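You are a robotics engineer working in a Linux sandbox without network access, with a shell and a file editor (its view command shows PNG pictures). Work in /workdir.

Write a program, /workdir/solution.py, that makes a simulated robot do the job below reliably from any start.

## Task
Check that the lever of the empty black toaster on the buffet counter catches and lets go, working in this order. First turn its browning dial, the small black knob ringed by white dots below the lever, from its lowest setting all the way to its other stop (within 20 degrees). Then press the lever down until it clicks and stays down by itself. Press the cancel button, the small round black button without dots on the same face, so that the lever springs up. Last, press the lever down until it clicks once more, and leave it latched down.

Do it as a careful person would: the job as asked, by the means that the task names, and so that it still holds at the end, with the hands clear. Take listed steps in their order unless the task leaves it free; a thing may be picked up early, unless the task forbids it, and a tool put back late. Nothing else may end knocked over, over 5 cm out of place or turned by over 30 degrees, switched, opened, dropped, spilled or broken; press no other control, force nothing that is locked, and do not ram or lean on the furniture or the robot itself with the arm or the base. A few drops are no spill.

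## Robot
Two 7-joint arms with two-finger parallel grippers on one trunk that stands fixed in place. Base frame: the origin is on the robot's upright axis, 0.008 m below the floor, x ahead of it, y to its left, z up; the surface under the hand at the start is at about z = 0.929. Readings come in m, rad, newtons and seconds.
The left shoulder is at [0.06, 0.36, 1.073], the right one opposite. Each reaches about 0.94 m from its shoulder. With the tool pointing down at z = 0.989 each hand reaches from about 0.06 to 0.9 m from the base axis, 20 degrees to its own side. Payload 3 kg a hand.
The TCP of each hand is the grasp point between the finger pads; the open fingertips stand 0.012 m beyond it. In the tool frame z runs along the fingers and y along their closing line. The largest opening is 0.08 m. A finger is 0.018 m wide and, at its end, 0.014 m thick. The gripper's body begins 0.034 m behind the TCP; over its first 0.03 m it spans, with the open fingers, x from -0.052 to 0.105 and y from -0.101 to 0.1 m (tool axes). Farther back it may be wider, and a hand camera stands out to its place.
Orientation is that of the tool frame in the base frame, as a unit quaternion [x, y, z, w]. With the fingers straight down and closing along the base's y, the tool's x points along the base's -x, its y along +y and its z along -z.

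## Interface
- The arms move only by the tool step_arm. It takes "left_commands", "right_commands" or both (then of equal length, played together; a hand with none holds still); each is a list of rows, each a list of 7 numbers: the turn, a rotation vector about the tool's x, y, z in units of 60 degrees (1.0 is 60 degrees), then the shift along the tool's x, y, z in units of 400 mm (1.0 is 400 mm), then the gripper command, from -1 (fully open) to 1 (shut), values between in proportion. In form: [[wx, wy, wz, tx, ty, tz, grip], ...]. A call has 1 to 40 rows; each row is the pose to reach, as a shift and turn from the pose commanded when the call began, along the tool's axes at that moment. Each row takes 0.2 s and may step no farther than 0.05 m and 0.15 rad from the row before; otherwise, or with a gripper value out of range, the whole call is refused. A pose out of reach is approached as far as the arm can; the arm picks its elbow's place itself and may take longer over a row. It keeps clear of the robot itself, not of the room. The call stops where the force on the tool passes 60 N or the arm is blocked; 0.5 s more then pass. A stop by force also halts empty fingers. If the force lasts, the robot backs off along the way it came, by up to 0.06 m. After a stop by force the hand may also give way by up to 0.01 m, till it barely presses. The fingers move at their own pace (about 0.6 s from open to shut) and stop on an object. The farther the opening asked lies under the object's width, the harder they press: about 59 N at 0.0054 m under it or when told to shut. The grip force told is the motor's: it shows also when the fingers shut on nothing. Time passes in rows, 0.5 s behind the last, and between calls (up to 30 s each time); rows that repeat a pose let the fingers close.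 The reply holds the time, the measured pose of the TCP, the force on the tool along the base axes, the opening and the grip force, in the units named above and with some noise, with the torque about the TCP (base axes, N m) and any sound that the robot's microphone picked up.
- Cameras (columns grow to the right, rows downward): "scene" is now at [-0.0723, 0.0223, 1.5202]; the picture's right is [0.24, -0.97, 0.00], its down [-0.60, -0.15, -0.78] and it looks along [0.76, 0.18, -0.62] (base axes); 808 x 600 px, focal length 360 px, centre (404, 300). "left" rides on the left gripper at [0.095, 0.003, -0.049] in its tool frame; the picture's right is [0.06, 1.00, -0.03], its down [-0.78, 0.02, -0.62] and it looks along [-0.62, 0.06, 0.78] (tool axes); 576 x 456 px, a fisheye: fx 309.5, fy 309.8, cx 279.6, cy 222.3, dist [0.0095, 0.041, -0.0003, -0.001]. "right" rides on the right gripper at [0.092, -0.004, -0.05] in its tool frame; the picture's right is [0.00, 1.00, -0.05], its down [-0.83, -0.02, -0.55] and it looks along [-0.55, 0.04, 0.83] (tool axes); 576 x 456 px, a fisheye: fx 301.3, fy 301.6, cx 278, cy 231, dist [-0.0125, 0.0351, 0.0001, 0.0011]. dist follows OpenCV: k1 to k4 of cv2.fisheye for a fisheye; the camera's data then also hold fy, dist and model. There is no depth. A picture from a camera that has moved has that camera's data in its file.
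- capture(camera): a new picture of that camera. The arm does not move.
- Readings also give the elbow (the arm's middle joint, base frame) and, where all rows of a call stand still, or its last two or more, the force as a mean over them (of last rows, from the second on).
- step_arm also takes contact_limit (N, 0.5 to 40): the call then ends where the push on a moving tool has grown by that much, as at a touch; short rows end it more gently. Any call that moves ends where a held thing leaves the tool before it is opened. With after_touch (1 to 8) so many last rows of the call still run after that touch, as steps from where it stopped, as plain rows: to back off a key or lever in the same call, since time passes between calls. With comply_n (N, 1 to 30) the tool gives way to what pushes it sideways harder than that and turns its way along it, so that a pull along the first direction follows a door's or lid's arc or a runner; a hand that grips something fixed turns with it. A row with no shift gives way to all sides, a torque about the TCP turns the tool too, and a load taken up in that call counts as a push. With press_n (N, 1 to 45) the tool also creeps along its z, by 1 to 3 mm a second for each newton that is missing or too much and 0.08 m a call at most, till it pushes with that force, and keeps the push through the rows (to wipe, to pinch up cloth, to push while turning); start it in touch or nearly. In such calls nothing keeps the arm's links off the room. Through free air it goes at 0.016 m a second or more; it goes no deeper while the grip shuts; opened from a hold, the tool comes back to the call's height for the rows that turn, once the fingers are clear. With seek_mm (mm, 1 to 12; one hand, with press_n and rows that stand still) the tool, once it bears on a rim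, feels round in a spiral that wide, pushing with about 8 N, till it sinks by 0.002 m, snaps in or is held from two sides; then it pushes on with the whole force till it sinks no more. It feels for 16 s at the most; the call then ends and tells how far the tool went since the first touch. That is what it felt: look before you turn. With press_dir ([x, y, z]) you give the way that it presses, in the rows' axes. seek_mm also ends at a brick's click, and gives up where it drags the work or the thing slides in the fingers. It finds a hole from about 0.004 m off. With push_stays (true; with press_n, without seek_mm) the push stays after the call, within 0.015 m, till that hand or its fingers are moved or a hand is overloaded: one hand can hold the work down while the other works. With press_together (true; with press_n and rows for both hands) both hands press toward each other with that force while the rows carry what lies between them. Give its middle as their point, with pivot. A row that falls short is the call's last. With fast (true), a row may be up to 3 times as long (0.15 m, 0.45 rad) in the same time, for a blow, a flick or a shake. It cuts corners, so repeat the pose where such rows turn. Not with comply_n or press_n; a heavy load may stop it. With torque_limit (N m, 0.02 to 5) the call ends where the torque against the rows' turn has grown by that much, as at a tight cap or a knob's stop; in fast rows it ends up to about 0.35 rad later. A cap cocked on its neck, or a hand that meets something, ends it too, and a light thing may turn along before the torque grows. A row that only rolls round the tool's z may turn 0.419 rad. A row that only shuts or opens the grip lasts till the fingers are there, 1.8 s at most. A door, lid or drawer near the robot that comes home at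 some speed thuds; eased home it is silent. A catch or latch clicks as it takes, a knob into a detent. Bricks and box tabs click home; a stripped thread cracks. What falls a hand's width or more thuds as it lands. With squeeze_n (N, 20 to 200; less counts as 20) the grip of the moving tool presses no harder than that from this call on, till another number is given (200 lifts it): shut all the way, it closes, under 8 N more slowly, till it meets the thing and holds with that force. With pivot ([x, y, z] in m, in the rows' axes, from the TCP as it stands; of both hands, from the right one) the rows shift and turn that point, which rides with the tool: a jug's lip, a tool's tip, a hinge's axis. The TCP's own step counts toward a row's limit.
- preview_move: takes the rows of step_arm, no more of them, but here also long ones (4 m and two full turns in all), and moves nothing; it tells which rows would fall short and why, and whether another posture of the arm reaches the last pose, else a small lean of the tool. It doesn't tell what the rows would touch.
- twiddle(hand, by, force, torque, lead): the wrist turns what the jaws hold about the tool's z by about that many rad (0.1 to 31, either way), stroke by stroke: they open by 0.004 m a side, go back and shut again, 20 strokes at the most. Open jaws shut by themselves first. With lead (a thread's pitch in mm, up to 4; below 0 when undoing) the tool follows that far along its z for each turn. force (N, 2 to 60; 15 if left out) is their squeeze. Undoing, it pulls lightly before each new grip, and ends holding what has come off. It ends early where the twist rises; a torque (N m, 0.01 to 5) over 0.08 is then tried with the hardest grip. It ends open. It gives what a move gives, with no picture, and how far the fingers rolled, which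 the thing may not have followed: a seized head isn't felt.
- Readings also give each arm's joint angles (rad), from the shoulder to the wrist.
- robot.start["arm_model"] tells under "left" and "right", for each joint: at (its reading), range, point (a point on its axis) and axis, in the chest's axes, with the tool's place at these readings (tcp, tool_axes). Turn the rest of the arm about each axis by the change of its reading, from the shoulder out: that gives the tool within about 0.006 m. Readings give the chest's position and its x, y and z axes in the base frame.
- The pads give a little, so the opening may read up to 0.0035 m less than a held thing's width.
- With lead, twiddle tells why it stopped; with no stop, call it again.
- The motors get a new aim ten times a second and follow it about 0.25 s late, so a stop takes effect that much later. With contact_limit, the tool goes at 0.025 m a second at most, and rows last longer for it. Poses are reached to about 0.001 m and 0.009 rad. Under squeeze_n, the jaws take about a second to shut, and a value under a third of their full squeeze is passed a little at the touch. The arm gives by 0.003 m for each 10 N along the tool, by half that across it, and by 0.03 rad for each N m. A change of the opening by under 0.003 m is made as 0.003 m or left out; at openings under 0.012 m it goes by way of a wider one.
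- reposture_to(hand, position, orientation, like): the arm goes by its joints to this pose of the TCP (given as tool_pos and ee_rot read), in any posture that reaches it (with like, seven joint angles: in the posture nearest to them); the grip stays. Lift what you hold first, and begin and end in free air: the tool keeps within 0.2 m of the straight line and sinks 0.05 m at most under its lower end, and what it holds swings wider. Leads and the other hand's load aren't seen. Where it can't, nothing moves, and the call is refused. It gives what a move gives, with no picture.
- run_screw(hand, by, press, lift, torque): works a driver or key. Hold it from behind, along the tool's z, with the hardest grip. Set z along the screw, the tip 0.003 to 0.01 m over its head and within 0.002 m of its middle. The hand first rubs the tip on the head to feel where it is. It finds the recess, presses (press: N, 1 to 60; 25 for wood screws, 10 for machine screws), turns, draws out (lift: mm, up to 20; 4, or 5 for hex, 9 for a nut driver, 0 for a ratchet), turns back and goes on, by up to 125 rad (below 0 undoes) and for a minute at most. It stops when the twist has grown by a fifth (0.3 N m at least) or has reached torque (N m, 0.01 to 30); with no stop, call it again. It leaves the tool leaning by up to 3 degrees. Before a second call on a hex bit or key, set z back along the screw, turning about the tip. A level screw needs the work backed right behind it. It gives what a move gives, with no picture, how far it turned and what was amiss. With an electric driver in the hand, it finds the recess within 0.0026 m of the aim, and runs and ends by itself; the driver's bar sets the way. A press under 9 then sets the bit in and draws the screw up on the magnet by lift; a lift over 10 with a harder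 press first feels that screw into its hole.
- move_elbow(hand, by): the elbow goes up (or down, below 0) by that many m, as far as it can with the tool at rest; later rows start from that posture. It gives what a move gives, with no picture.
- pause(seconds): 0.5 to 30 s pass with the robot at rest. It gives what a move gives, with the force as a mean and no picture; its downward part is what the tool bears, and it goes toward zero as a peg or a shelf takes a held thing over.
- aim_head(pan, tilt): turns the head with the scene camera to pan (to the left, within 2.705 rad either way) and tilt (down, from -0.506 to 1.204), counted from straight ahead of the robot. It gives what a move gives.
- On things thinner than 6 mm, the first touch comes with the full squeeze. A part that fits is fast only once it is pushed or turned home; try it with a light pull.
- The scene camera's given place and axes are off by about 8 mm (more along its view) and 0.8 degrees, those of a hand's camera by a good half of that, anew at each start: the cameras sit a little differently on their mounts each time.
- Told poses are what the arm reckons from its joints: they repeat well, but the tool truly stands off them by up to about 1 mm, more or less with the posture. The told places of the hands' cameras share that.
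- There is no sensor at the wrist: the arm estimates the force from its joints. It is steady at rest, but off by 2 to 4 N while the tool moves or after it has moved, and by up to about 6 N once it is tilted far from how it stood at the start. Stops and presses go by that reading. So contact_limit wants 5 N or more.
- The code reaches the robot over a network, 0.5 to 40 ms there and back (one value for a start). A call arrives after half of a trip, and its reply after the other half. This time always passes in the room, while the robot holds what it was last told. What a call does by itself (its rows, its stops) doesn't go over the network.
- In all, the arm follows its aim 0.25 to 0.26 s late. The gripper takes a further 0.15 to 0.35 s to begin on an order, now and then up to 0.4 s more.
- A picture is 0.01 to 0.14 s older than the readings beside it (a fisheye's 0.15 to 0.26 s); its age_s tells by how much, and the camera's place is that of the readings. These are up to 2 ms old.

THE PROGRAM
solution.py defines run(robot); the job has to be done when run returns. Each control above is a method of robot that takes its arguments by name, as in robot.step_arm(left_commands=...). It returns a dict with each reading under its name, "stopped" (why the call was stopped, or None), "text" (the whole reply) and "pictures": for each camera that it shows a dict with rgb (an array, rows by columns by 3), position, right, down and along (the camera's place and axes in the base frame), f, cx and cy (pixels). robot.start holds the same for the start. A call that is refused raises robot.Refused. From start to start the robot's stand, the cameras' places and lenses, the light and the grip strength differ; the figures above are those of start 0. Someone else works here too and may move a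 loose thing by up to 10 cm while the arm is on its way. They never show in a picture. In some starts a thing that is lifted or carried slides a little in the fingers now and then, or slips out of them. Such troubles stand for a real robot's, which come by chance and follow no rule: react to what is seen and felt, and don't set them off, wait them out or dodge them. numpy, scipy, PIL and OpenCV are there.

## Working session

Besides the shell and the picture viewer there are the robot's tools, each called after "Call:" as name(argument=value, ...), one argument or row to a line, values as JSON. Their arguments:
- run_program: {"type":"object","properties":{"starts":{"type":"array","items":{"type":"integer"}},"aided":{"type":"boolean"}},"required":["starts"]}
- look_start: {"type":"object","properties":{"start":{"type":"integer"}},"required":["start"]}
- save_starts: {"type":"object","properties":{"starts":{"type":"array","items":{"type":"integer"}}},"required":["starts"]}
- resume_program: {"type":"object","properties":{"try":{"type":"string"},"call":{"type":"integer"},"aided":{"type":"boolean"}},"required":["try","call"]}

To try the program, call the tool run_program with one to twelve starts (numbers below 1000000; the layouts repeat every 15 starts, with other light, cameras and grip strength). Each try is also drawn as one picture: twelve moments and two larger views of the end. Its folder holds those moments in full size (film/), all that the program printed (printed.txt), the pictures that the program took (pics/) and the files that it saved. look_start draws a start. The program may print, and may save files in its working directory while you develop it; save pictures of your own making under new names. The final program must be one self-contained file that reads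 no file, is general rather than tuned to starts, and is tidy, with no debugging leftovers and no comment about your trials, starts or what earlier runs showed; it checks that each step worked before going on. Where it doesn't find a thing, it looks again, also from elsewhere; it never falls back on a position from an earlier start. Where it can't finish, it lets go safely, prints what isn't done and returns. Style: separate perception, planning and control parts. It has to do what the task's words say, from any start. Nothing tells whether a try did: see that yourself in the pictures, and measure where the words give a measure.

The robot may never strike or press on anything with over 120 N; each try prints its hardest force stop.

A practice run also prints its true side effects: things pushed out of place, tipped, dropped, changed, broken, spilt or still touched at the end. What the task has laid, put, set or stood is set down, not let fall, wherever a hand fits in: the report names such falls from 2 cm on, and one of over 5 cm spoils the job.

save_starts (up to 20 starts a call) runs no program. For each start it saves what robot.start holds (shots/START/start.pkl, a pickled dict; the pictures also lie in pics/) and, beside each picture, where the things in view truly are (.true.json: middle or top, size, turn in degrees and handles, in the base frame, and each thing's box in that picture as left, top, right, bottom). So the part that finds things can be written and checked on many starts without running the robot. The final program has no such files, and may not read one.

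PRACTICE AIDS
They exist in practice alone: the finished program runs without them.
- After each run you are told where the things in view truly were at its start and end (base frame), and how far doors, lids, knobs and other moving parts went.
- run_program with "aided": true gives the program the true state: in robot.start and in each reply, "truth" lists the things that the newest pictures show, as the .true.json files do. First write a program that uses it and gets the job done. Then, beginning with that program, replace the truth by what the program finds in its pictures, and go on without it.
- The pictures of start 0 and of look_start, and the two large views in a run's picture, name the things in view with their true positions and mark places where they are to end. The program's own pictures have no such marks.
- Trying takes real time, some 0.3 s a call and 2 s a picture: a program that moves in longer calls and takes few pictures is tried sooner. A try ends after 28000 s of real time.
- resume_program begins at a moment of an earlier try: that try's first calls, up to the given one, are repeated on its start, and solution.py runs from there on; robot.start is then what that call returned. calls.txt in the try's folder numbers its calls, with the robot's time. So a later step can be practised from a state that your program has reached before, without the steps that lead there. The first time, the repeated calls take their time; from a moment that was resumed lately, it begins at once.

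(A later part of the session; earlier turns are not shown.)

```bash
cd /workdir && sed -n 860,1270p solution.py
```

```text
        gap, slack = room.gap(arm.bulk(firsts, False)), arm.slack(firsts)
        for pose in (step for a, b in zip(poses, poses[1:]) for step in a.steps_to(b, 0.03, 0.2)):
            following, reached = arm.solve(pose, postures, 5)
            travel += np.linalg.norm(following - postures, axis=1)
            postures, good = following, good & reached
            gap, slack = np.minimum(gap, room.gap(arm.bulk(postures, False))), np.minimum(slack, arm.slack(postures))
        cost = 0.5 * np.maximum(0.03 - gap, 0) + 0.04 * np.maximum(0.35 - slack, 0) + 0.0025 * travel
        return [(cost[i], firsts[i]) for i in np.argsort(cost) if good[i] and gap[i] > 0.003 and slack[i] > 0][:8:2]

    def _route(self, room, start, goal):
        """Straight by the joints if that is clear, else by way of postures farther back and up."""
        needed = min(0.015, room.gap(self.arm.bulk(np.array([start, goal]), True)).min() - 0.003)
        for back, up in ((0, 0), (0.06, 0.03), (0.1, 0.12), (0.12, 0.25)):
            corners = [start, goal]
            if back:
                corners[1:1] = [self.arm.solve(self.arm.pose(end).shifted(up * Z - back * X), end[None], 8)[0][0]
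                                for end in corners]
            if room.gap(self.arm.bulk(np.array(divided(corners, 0.05)), True)).min() > needed:
                return divided(corners, 0.9)
        return None


def divided(corners, step):
    """Postures along a chain, no joint moving more than `step` between them; the first is left out."""
    return [posture for a, b in zip(corners, corners[1:])
            for posture in np.linspace(a, b, int(np.abs(b - a).max() / step) + 2)[1:]]


# =============================================================================
# Control
# =============================================================================

WRIST_PLAY = 2.5 * DEG  # by this much the knob falls short of each stroke
DEPARTURE_AT_WORK, DEPARTURE_AT_END = 2.7, 0.75  # how far the toaster may well be out of place
LIGHT_SQUEEZE, STEADYING_FORCE = 20, 25  # newtons
ROUNDS = 6  # after any trouble the job is taken up again with a fresh survey


class Hand:
    """Moves one hand and keeps its latest readings."""

    def __init__(self, robot, side):
        self.robot, self.side, self.reading = robot, side, robot.pause(seconds=0.5)
        self.arm = ArmModel(robot.start, side)
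        self.planner = Planner(self.arm)
        self.aim, self.asked_opening = self.pose, self.opening
        self.trail = []  # the poses and postures that its routes came through

    @property
    def pose(self):
        return Pose(np.array(self.reading[self.side + "_tool_pos"]),
                    Rotation.from_quat(self.reading[self.side + "_ee_rot"]).as_matrix())

    @property
    def posture(self):
        return np.array(self.reading[self.side + "_joint angles"])

    @property
    def opening(self):
        return self.reading[self.side + "_opening"]

    @property
    def heard(self):
        return str(self.reading.get("heard", ""))

    def picture(self):
        self.reading = self.robot.pause(seconds=0.5)  # pictures lag behind the readings
        return self.robot.capture(camera=self.side)["pictures"][self.side]

    def move(self, goal, step=0.01, turn_step=0.12, **options):
        """Go straight to a pose, by at most `step` and `turn_step` a row. False if stopped on the way."""
        poses = self.aim.steps_to(goal, step, turn_step)
        return all(self._step(poses[first:first + 40], **options) for first in range(0, len(poses), 40))

    def grip(self, opening, squeeze=LIGHT_SQUEEZE):
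        if opening != self.asked_opening:
            self.asked_opening = opening
            self._step([self.aim], squeeze_n=squeeze)

    def bear_down(self, force):
        """Push down on what the fingers touch, till the hand is next moved."""
        self._step([self.aim] * 10, press_n=force, press_dir=(-Z @ self.aim.axes).tolist(), push_stays=True)

    def approach(self, room, ways):
        """Go to the beginning of the best of these ways, and give that way."""
        for passed_over in (0, 1, 4, 9):
            approaches = self.planner.approaches(room, self.posture, ways)
            way, route = next(islice(approaches, passed_over, None), (None, None))
            if way is None:
                break
            for goal, posture in zip([*map(self.arm.pose, route[:-1]), room.toaster.pose(way.poses[0])], route):
                origin = self.pose, self.posture
                if not self._reposture(goal, posture):
                    break
                self.trail.append(origin)
            else:
                self.grip(way.opening)
                return way
        raise OutOfReach(f"the {self.side} arm finds no free way to the toaster")

    def retrace(self):
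        while self.trail:
            self._reposture(*self.trail.pop())

    def _step(self, poses, **options):
        grip = np.clip(1 - 2 * self.asked_opening / WIDEST, -1, 1)
        rows = np.array([[*rotvec(self.aim.axes.T @ pose.axes) / (60 * DEG),
                          *(pose.position - self.aim.position) @ self.aim.axes / 0.4, grip] for pose in poses])
        return self._note(self.robot.step_arm(**{self.side + "_commands": rows.tolist()}, **options), poses[-1])

    def _reposture(self, goal, posture):
        """Go to a pose by the joints, in about this posture. False if the arm refuses."""
        try:
            reading = self.robot.reposture_to(hand=self.side, position=goal.position.tolist(), like=posture.tolist(),
                                              orientation=Rotation.from_matrix(goal.axes).as_quat().tolist())
        except self.robot.Refused:
            return False
        if not self._note(reading, goal):
            raise Unfinished(f"the {self.side} arm was stopped on its way")
        return True

    def _note(self, reading, goal):
        self.reading = reading
        self.aim = self.pose if reading["stopped"] else goal
        return not reading["stopped"]


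class Job:
    """The steps of the job. Each checks its own outcome and raises Unfinished if that is wrong."""

    def __init__(self, robot):
        self.robot = robot
        self.hand = self.tracker = None
        self.neighbours = ()
        self.changes_of_hand = 0
        self.squeeze = LIGHT_SQUEEZE  # grows when something slips
        self.home = None  # where the toaster stood before the robot moved it
        self.way_out = None  # the shift that takes the hand back to free air

    @property
    def toaster(self):
        return self.tracker.place

    @property
    def room(self):
        return Room(self.toaster, self.neighbours)

    @property
    def out_of_place(self):
        return bool(self.home) and (not self.tracker or departure(self.toaster, self.home) > 1)

    # ---- getting about ----

    def approach(self, ways):
        """Bring the working hand to the best of these ways. Gives its poses in the base frame."""
        return [self.toaster.pose(pose) for pose in self.hand.approach(self.room, ways).poses]

    def go_in(self, pose):
        """The last stretch up to the toaster, given up at any touch."""
        self.way_out = self.hand.aim.position - pose.position
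        if not self.hand.move(pose, contact_limit=7):
            raise Unfinished("the hand met something on its way in")

    def back_out(self):
        """Let go and draw back the way that the hand came in."""
        if self.way_out is not None:
            if self.hand.opening > self.hand.asked_opening + 0.003:
                self.hand.grip(CLEAR_OPENING)
            self.hand.move(self.hand.aim.shifted(self.way_out))
            self.tracker.expect(self.toaster, 0.003)
            self.way_out = None

    # ---- looking ----

    def spot_toaster(self):
        """Find the toaster with the head's camera, the hands drawn out of its view."""
        for side, y in (("left", 0.58), ("right", -0.58)):
            hand = Hand(self.robot, side)
            hand.move(Pose(np.array([0.3, y, 1.37]), hand.aim.axes), step=0.04)
        for pan, tilt in ((0.05, 0.55), (0.35, 0.45), (-0.3, 0.45), (0.8, 0.55), (-0.8, 0.55)):
            self.robot.aim_head(pan=pan, tilt=tilt)
            view = View(self.robot.capture(camera="scene")["pictures"]["scene"])
            place = find_toaster(view, ROUGH_COUNTER_Z, height_errors=(-0.025, 0, 0.025))
            if place:
                return place
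        raise NotSeen("the toaster is nowhere to be seen")

    def overlook(self, place):
        """Take pictures of the toaster from above, starting from its rough place. Gives tracker and pictures."""
        pictures, tracker = [], None
        for side in (0, 1, -1) * 2:
            self.hand.approach(Room(place, ((UNSEEN, replace(place, yaw=0.0)),)), survey_ways(place, side))
            picture = self.hand.picture()
            pictures.append(picture)
            if not (tracker and tracker.add(picture, 0.012)):
                tracker = track_toaster(picture, place) or tracker
            if tracker:
                place = tracker.place
                if len(pictures) >= 3 and len(tracker.looks) >= 2:
                    return tracker, pictures[-3:]
        raise NotSeen("the hand's camera doesn't find the toaster")

    def survey(self):
        """Find the toaster and its neighbours afresh, and how the working hand's camera sits."""
        if self.tracker:
            self.approach(survey_ways(self.toaster, 0))
            self.tracker = None
        place = self.spot_toaster()
        self.hand = Hand(self.robot, sides_by_preference(self.robot.start, place)[self.changes_of_hand % 2])
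        self.tracker, pictures = self.overlook(place)
        self.neighbours = find_neighbours([*map(self.tracker.view, pictures)], self.toaster)
        pictures.append(self.look(distance=0.28, search=0.012).picture)
        for roll in (-55 * DEG, 55 * DEG):
            with suppress(NotSeen, OutOfReach):  # these views only refine the mount
                pictures.append(self.look(roll, search=0.012).picture)
        pictures.append(self.look(search=0.012).picture)
        self.neighbours = find_neighbours([*map(self.tracker.view, pictures)], self.toaster)

    def look(self, roll=0.0, distance=0.18, search=0.008):
        """Look at the control face, if need be from other places, and note where the toaster is."""
        ways = self.hand.planner.viewpoints(self.room, roll, distance)
        for _ in range(3):
            tried = self.hand.approach(self.room, ways).poses[0].position
            picture = self.hand.picture()
            if self.tracker.add(picture, search):
                return self.tracker.view(picture)
            self.tracker.expect(self.toaster, search)
            ways = [way for way in ways if np.linalg.norm(way.poses[0].position - tried) > 0.04]
        raise NotSeen("the toaster is not where it was")

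    def sees_lever_down(self):
        return lever_is_down(self.look(), self.toaster)

    # ---- making room ----

    def make_room(self, tasks, farthest):
        """See that the hand has room for the tasks, with the toaster no farther out of place than given."""
        for tries_left in range(6, -1, -1):
            shift = self.hand.planner.shift(self.room, self.home or self.toaster, tasks, farthest)
            if shift is not None and not any(shift):
                return
            if shift is None or not tries_left or self.sees_lever_down():
                raise OutOfReach("the toaster can't be placed so that the hand has room")
            angle, pull = shift
            if angle or pull > 0:
                self.lead_toaster(angle, max(pull, 0))
            else:
                self.push_toaster(-pull)
            self.look(distance=0.28, search=0.012)

    def lead_toaster(self, angle, pull):
        """Take the weight of the toaster's front by the raised lever's tab, and lead it along."""
        _, grasp, *path, set_down, _ = self.approach(list(leading_ways(angle, pull)))
        self.go_in(grasp)
        self.hand.grip(0, self.squeeze)
        for pose, place in zip(path, led(self.toaster, angle, pull)):
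            holds = abs(self.hand.opening - LEVER_SIZE[2] - 0.002) < 0.006
            if not (holds and self.hand.move(pose, contact_limit=30)):
                self.hand.move(self.hand.aim.shifted((set_down.position - self.hand.aim.position) * Z))
                self.squeeze += 15
                raise Unfinished("the toaster doesn't follow the fingers")
            self.note_moved(place, 0.005)
        self.hand.move(set_down)
        self.back_out()

    def push_toaster(self, distance):
        """Push the toaster back by this much. After a stop the push goes on, as long as it gains ground."""
        _, near, touch, end, _ = self.approach(list(pushing_ways(distance)))
        self.go_in(near)
        arrived, pushed, stalls = False, 0.0, 0
        while not arrived and stalls < 3:
            arrived = self.hand.move(end, step=0.002, contact_limit=40)
            reached = (self.hand.pose.position - touch.position) @ self.toaster.axes[:, 0]
            stalls += reached < pushed + 0.002
            pushed = max(pushed, reached)
        self.note_moved(led(self.toaster, 0, -pushed)[-1], 0.01)
        self.back_out()

    def note_moved(self, place, doubt):
        self.home = self.home or self.toaster
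        self.tracker.expect(place, doubt)

    # ---- the dial ----

    def turn_dial(self):
        """Turn the knob clockwise till its pointer is seen at the far stop."""
        for squeeze in (LIGHT_SQUEEZE, 30, 45, 60, None):
            missing = DIAL_RANGE - dial_angle(self.look(), self.toaster)
            if missing < 8 * DEG:
                return
            if squeeze is None:
                raise Unfinished("the dial doesn't go to its stop")
            self.make_room((DIAL_WAYS, CANCEL_WAYS, LEVER_WAYS), DEPARTURE_AT_WORK)
            self.twist_knob(missing + 6 * DEG, squeeze)

    def twist_knob(self, angle, squeeze):
        """Turn the knob by an angle in short strokes. At its stop the pinch slips or the torque ends it."""
        _, first, _, _ = self.approach(DIAL_WAYS)
        strokes = int(np.ceil(angle / (STROKE - WRIST_PLAY)))
        last = first.turned(self.toaster.axes[:, 0], angle / strokes + WRIST_PLAY, self.toaster.world(DIAL))
        self.go_in(first)
        for _ in range(strokes):
            self.hand.grip(CLEAR_OPENING)
            self.hand.move(first)
            self.hand.grip(0, squeeze)
            holds = abs(self.hand.opening - DIAL_DIAMETER) < 0.005
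            if not (holds and self.hand.move(last, turn_step=0.05, torque_limit=0.6)):
                break
        self.back_out()

    # ---- the lever ----

    def latch(self, tasks=(CANCEL_WAYS, LEVER_WAYS), farthest=DEPARTURE_AT_WORK):
        """Press the lever all the way down till it is seen to stay there."""
        for extra in (0.002, 0.005, 0.008, None):
            if self.sees_lever_down():
                return
            if extra is None:
                raise Unfinished("the lever doesn't stay down")
            self.make_room(tasks, farthest)
            _, above, bottom, lifted, _ = self.approach(LEVER_WAYS)
            self.go_in(above)
            got_down = self.hand.move(bottom.shifted(-extra * Z), contact_limit=40)
            self.hand.move(lifted if got_down else above)
            self.back_out()

    def latch_and_leave(self):
        """Latch the lever with the toaster back at its place, and draw the hand well away."""
        self.latch((LEVER_WAYS,), DEPARTURE_AT_END)
        self.approach(self.hand.planner.viewpoints(self.room, 0.0, 0.33))

    # ---- the cancel button ----

    def cancel(self):
        """Press the button till the lever is seen to be up. A stiff button pushes an unheld toaster away."""
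        for press, depth in ((self.press_button, 0.008), (self.press_button_steadied, 0.016),
                             (self.tap_button, 0.007), (self.tap_button, 0.012)):
            self.latch()
            _, touch, _ = self.approach(CANCEL_WAYS)
            with suppress(OutOfReach):
                press(touch, depth)
            if not self.sees_lever_down():
                return
        raise Unfinished("the lever doesn't spring up")

    def press_button(self, touch, deepest):
        """Push on slowly, bit by bit, till the lever pops; then press the button home."""
        inward = self.toaster.axes[:, 0]
        self.go_in(touch.shifted(-0.003 * inward))
        for depth in np.arange(0.002, deepest + 0.001, 0.002):
            if not self.hand.move(touch.shifted(depth * inward), step=0.0012):
                break
            if "pop" in self.hand.heard:
                for further in (0.002, 0.004):
                    self.hand.move(touch.shifted((depth + further) * inward), step=0.0012)
                break
        self.leave_button(touch)

    def press_button_steadied(self, touch, deepest):
        """Press the button while the other hand holds the toaster down."""
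        helper = Hand(self.robot, "left" if self.hand.side == "right" else "right")
        room = replace(self.room, other_arm=tuple(self.hand.arm.bulk(self.hand.posture[None], True)[0]))
        with ExitStack() as afterwards:
            afterwards.callback(helper.retrace)
            above, on = map(self.toaster.pose, helper.approach(room, STEADYING_WAYS).poses)
            afterwards.callback(helper.move, above)
            if helper.move(on.shifted(-0.01 * Z), contact_limit=7) or helper.pose.position[2] > on.position[2] + 0.01:
                raise Unfinished("the other hand doesn't come to rest on the toaster")
            helper.bear_down(STEADYING_FORCE)
            self.press_button(touch, deepest)

    def tap_button(self, touch, depth):
        """Press the button so briskly that the toaster's own mass holds against it."""
        inward = self.toaster.axes[:, 0]
        self.go_in(touch.shifted(-0.003 * inward))
        self.hand.move(touch.shifted((depth - 0.045) * inward))
        self.hand.move(touch.shifted(depth * inward), step=0.05)
        self.leave_button(touch)

    def leave_button(self, touch):
        """Note how far the finger has pushed the toaster along, and draw back."""
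        pushed = (self.hand.pose.position - touch.position) @ self.toaster.axes[:, 0] - CANCEL_TRAVEL / 2
        x, y, _ = self.toaster.world(max(pushed, 0) * X)
        self.note_moved(replace(self.toaster, x=x, y=y), 0)
        self.back_out()


def run(robot):
    job = Job(robot)
    steps = {"turn the dial to its stop": job.turn_dial,
             "latch the lever": job.latch,
             "release it with the cancel button": job.cancel,
             "latch it again and draw the hand away": job.latch_and_leave}
    to_do = list(steps)
    for _ in range(ROUNDS):
        try:
            job.survey()
            while to_do:
                steps[to_do[0]]()
                del to_do[0]
            break
        except (Unfinished, robot.Refused) as trouble:
            print(f"Interrupted: {trouble}.")
            job.back_out()
            job.changes_of_hand += isinstance(trouble, OutOfReach)
    if job.out_of_place:
        to_do.append("put the toaster back where it stood")
    if to_do:
        print("Not done: " + "; ".join(to_do) + ".")
    else:
        print("Done: the dial is at its stop, and the lever latched, let go and latched again.")
```

```bash
cd /workdir && python3 -c "
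from PIL import Image, ImageDraw
def sheet(d, names, out):
    ims=[Image.open(f'{d}/pics/{n}.png').convert('RGB') for n in names]
    w,h=ims[0].size
    cols=3; rows=(len(ims)+cols-1)//cols
    S=Image.new('RGB',(w*cols,h*rows))
    for i,(im,n) in enumerate(zip(ims,names)):
        im=im.point(lambda v:int(255*(v/255)**0.65))
        ImageDraw.Draw(im).text((8,8),n,fill=(255,255,0))
        S.paste(im,((i%cols)*w,(i//cols)*h))
    S.save(out)
sheet('runs/043_start119',['083_left','140_left','143_left','154_left','157_left','172_left','178_left','197_left','211_left'],'dev/chk119.png')
sheet('runs/043_start126',['073_right','127_right','142_right','157_right','161_right','172_right'],'dev/chk126.png')
"
```

```text
(no output)
```

View /workdir/dev/chk119.png

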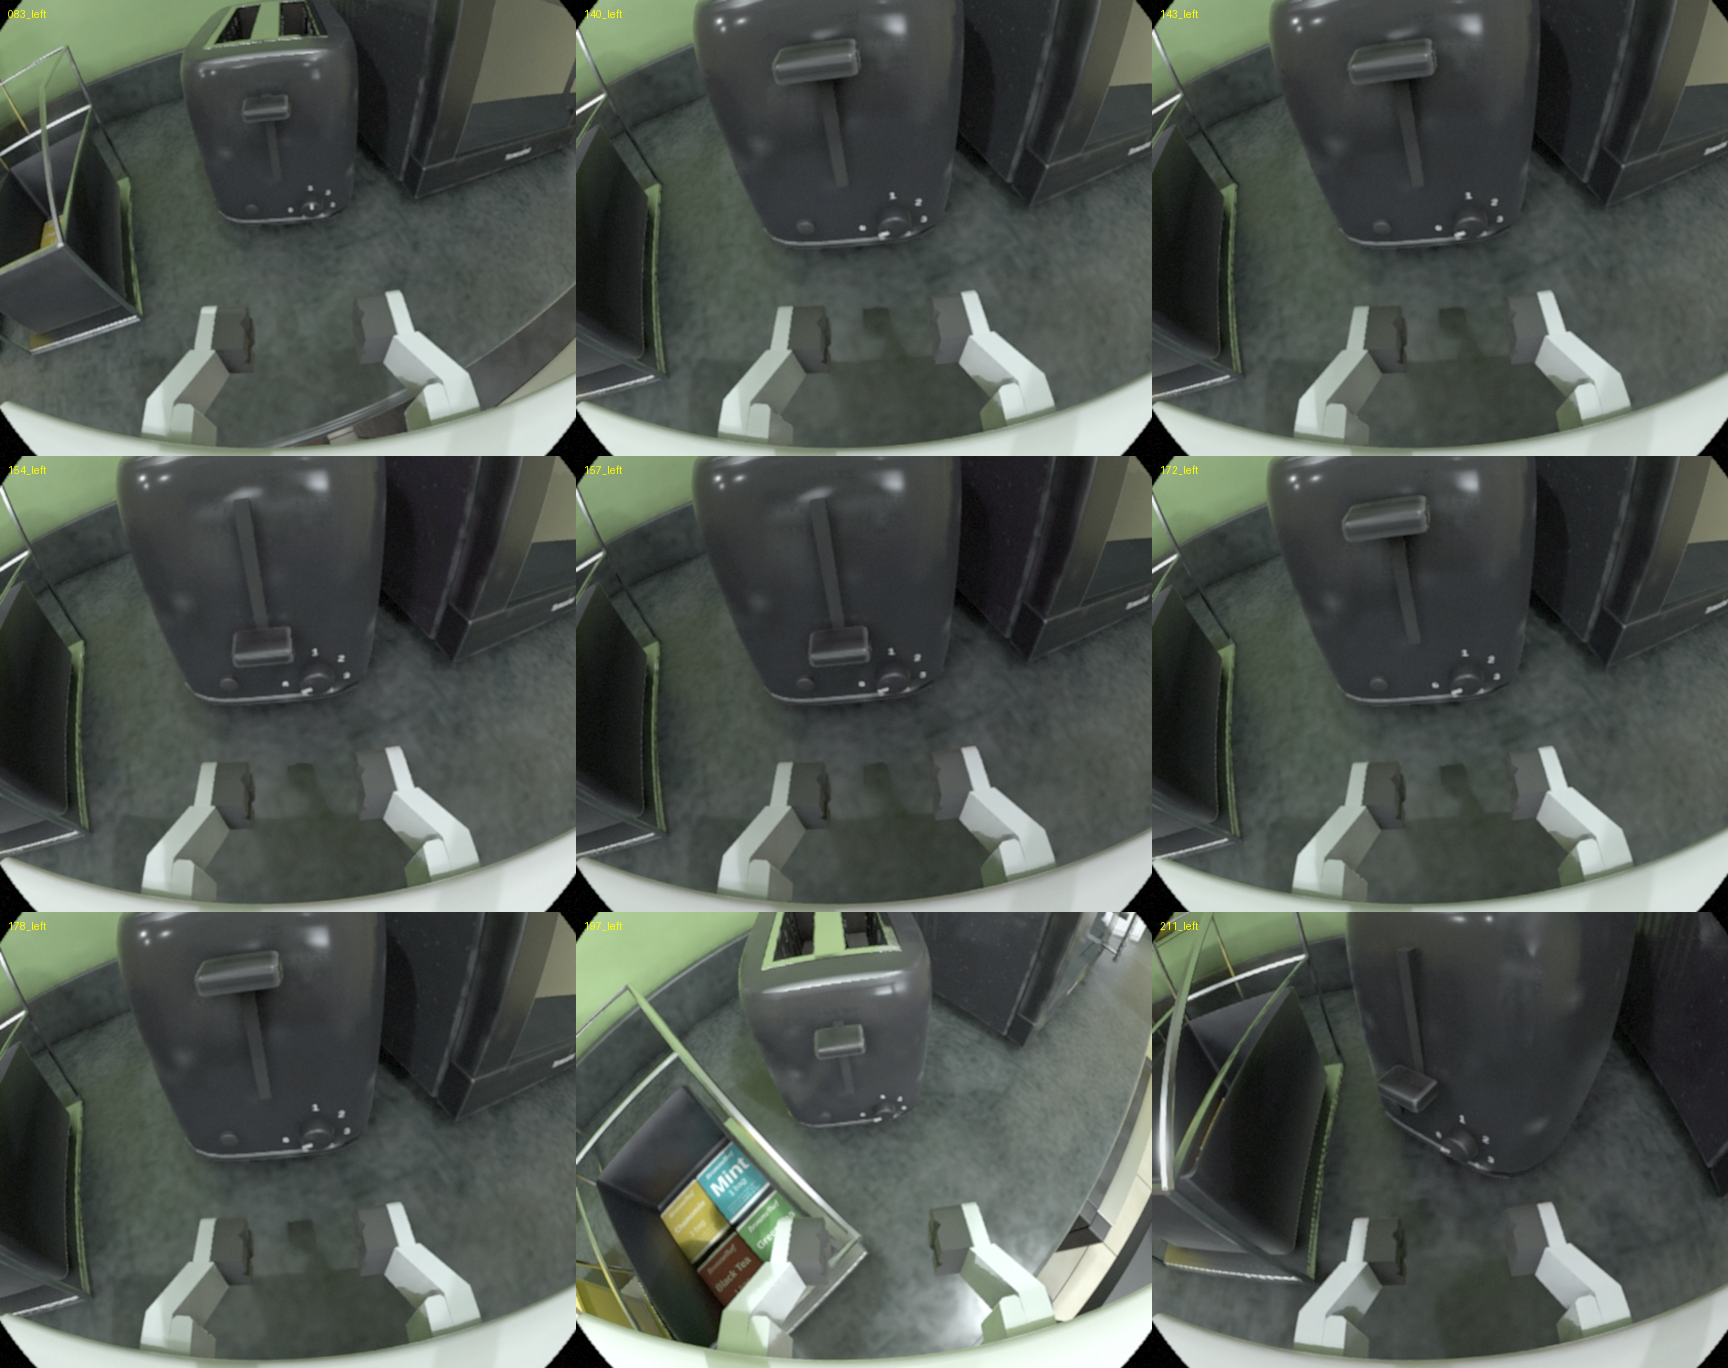

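View /workdir/dev/chk126.png

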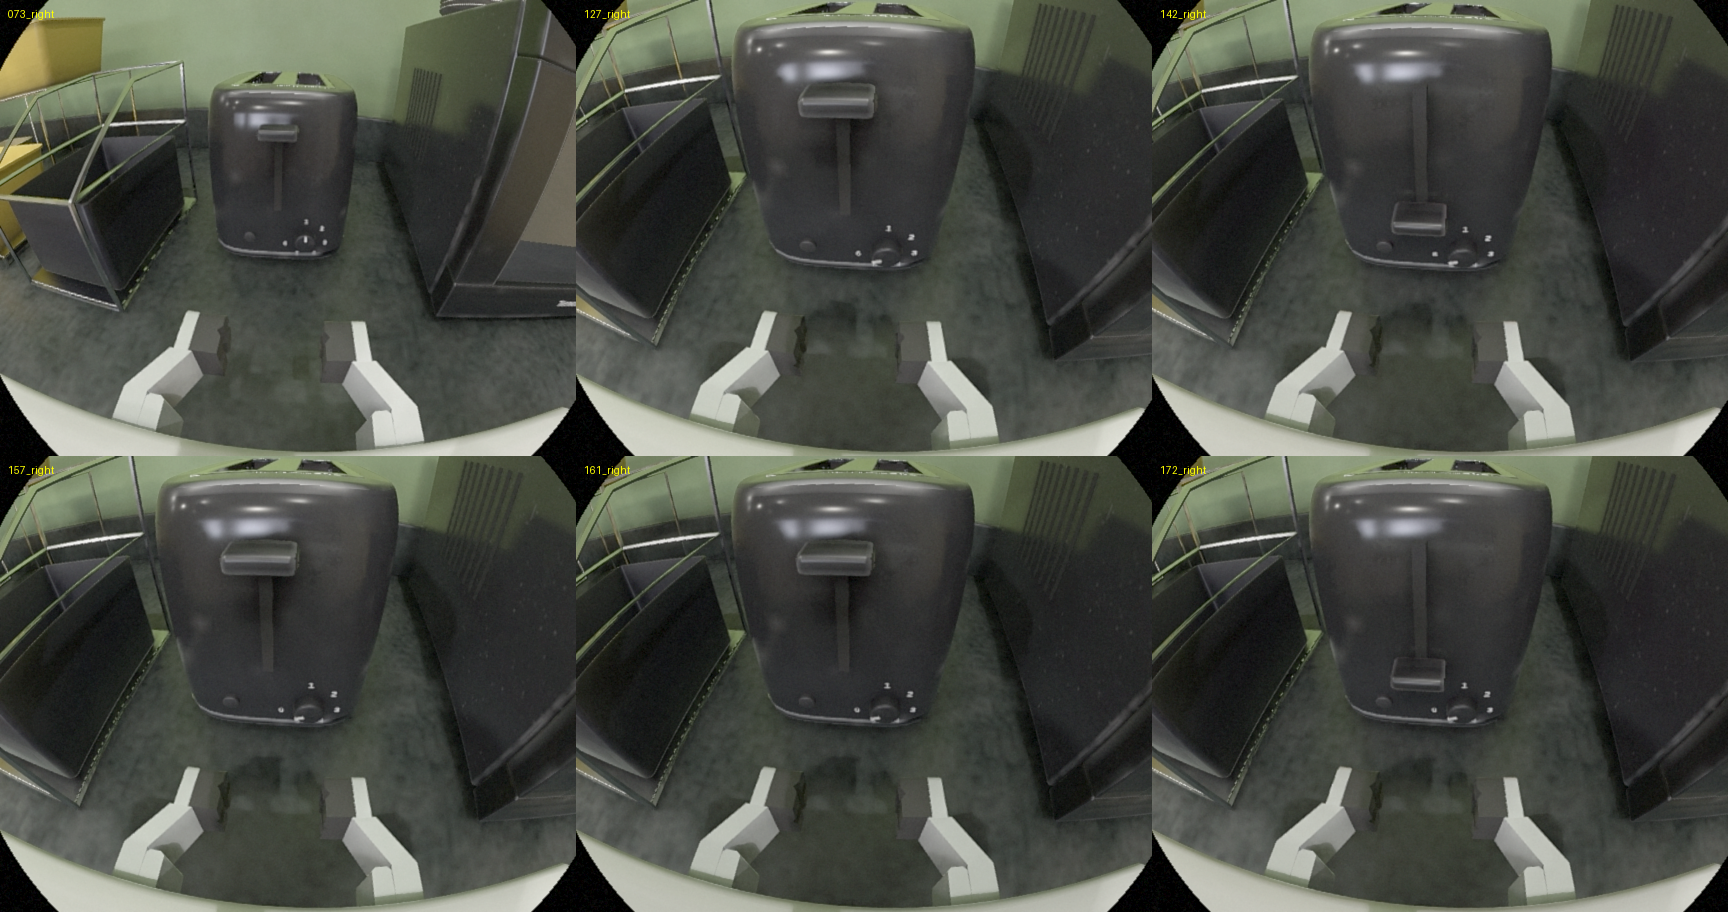

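```bash
cd /workdir && for d in runs/042_* runs/043_*; do printf "%s  " "$d"; cmp -s solution.py "$d/solution.py" && printf "same program  " || printf "OTHER program  "; tr '\n' ' ' < "$d/printed.txt"; echo; done
```

```text
runs/042_start101  same program  Done: the dial is at its stop, and the lever latched, let go and latched again. 
runs/042_start112  same program  Done: the dial is at its stop, and the lever latched, let go and latched again. 
runs/042_start113  same program  Done: the dial is at its stop, and the lever latched, let go and latched again. 
runs/042_start114  same program  Done: the dial is at its stop, and the lever latched, let go and latched again. 
runs/042_start115  same program  Done: the dial is at its stop, and the lever latched, let go and latched again. 
runs/042_start116  same program  Done: the dial is at its stop, and the lever latched, let go and latched again. 
runs/043_start117  same program  Done: the dial is at its stop, and the lever latched, let go and latched again. 
runs/043_start118  same program  Done: the dial is at its stop, and the lever latched, let go and latched again. 
runs/043_start119  same program  Done: the dial is at its stop, and the lever latched, let go and latched again. 
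runs/043_start120  same program  Done: the dial is at its stop, and the lever latched, let go and latched again. 
runs/043_start121  same program  Done: the dial is at its stop, and the lever latched, let go and latched again. 
runs/043_start122  same program  Done: the dial is at its stop, and the lever latched, let go and latched again. 
runs/043_start123  same program  Done: the dial is at its stop, and the lever latched, let go and latched again. 
runs/043_start124  same program  Done: the dial is at its stop, and the lever latched, let go and latched again. 
runs/043_start125  same program  Done: the dial is at its stop, and the lever latched, let go and latched again. 
runs/043_start126  same program  Done: the dial is at its stop, and the lever latched, let go and latched again. 
```

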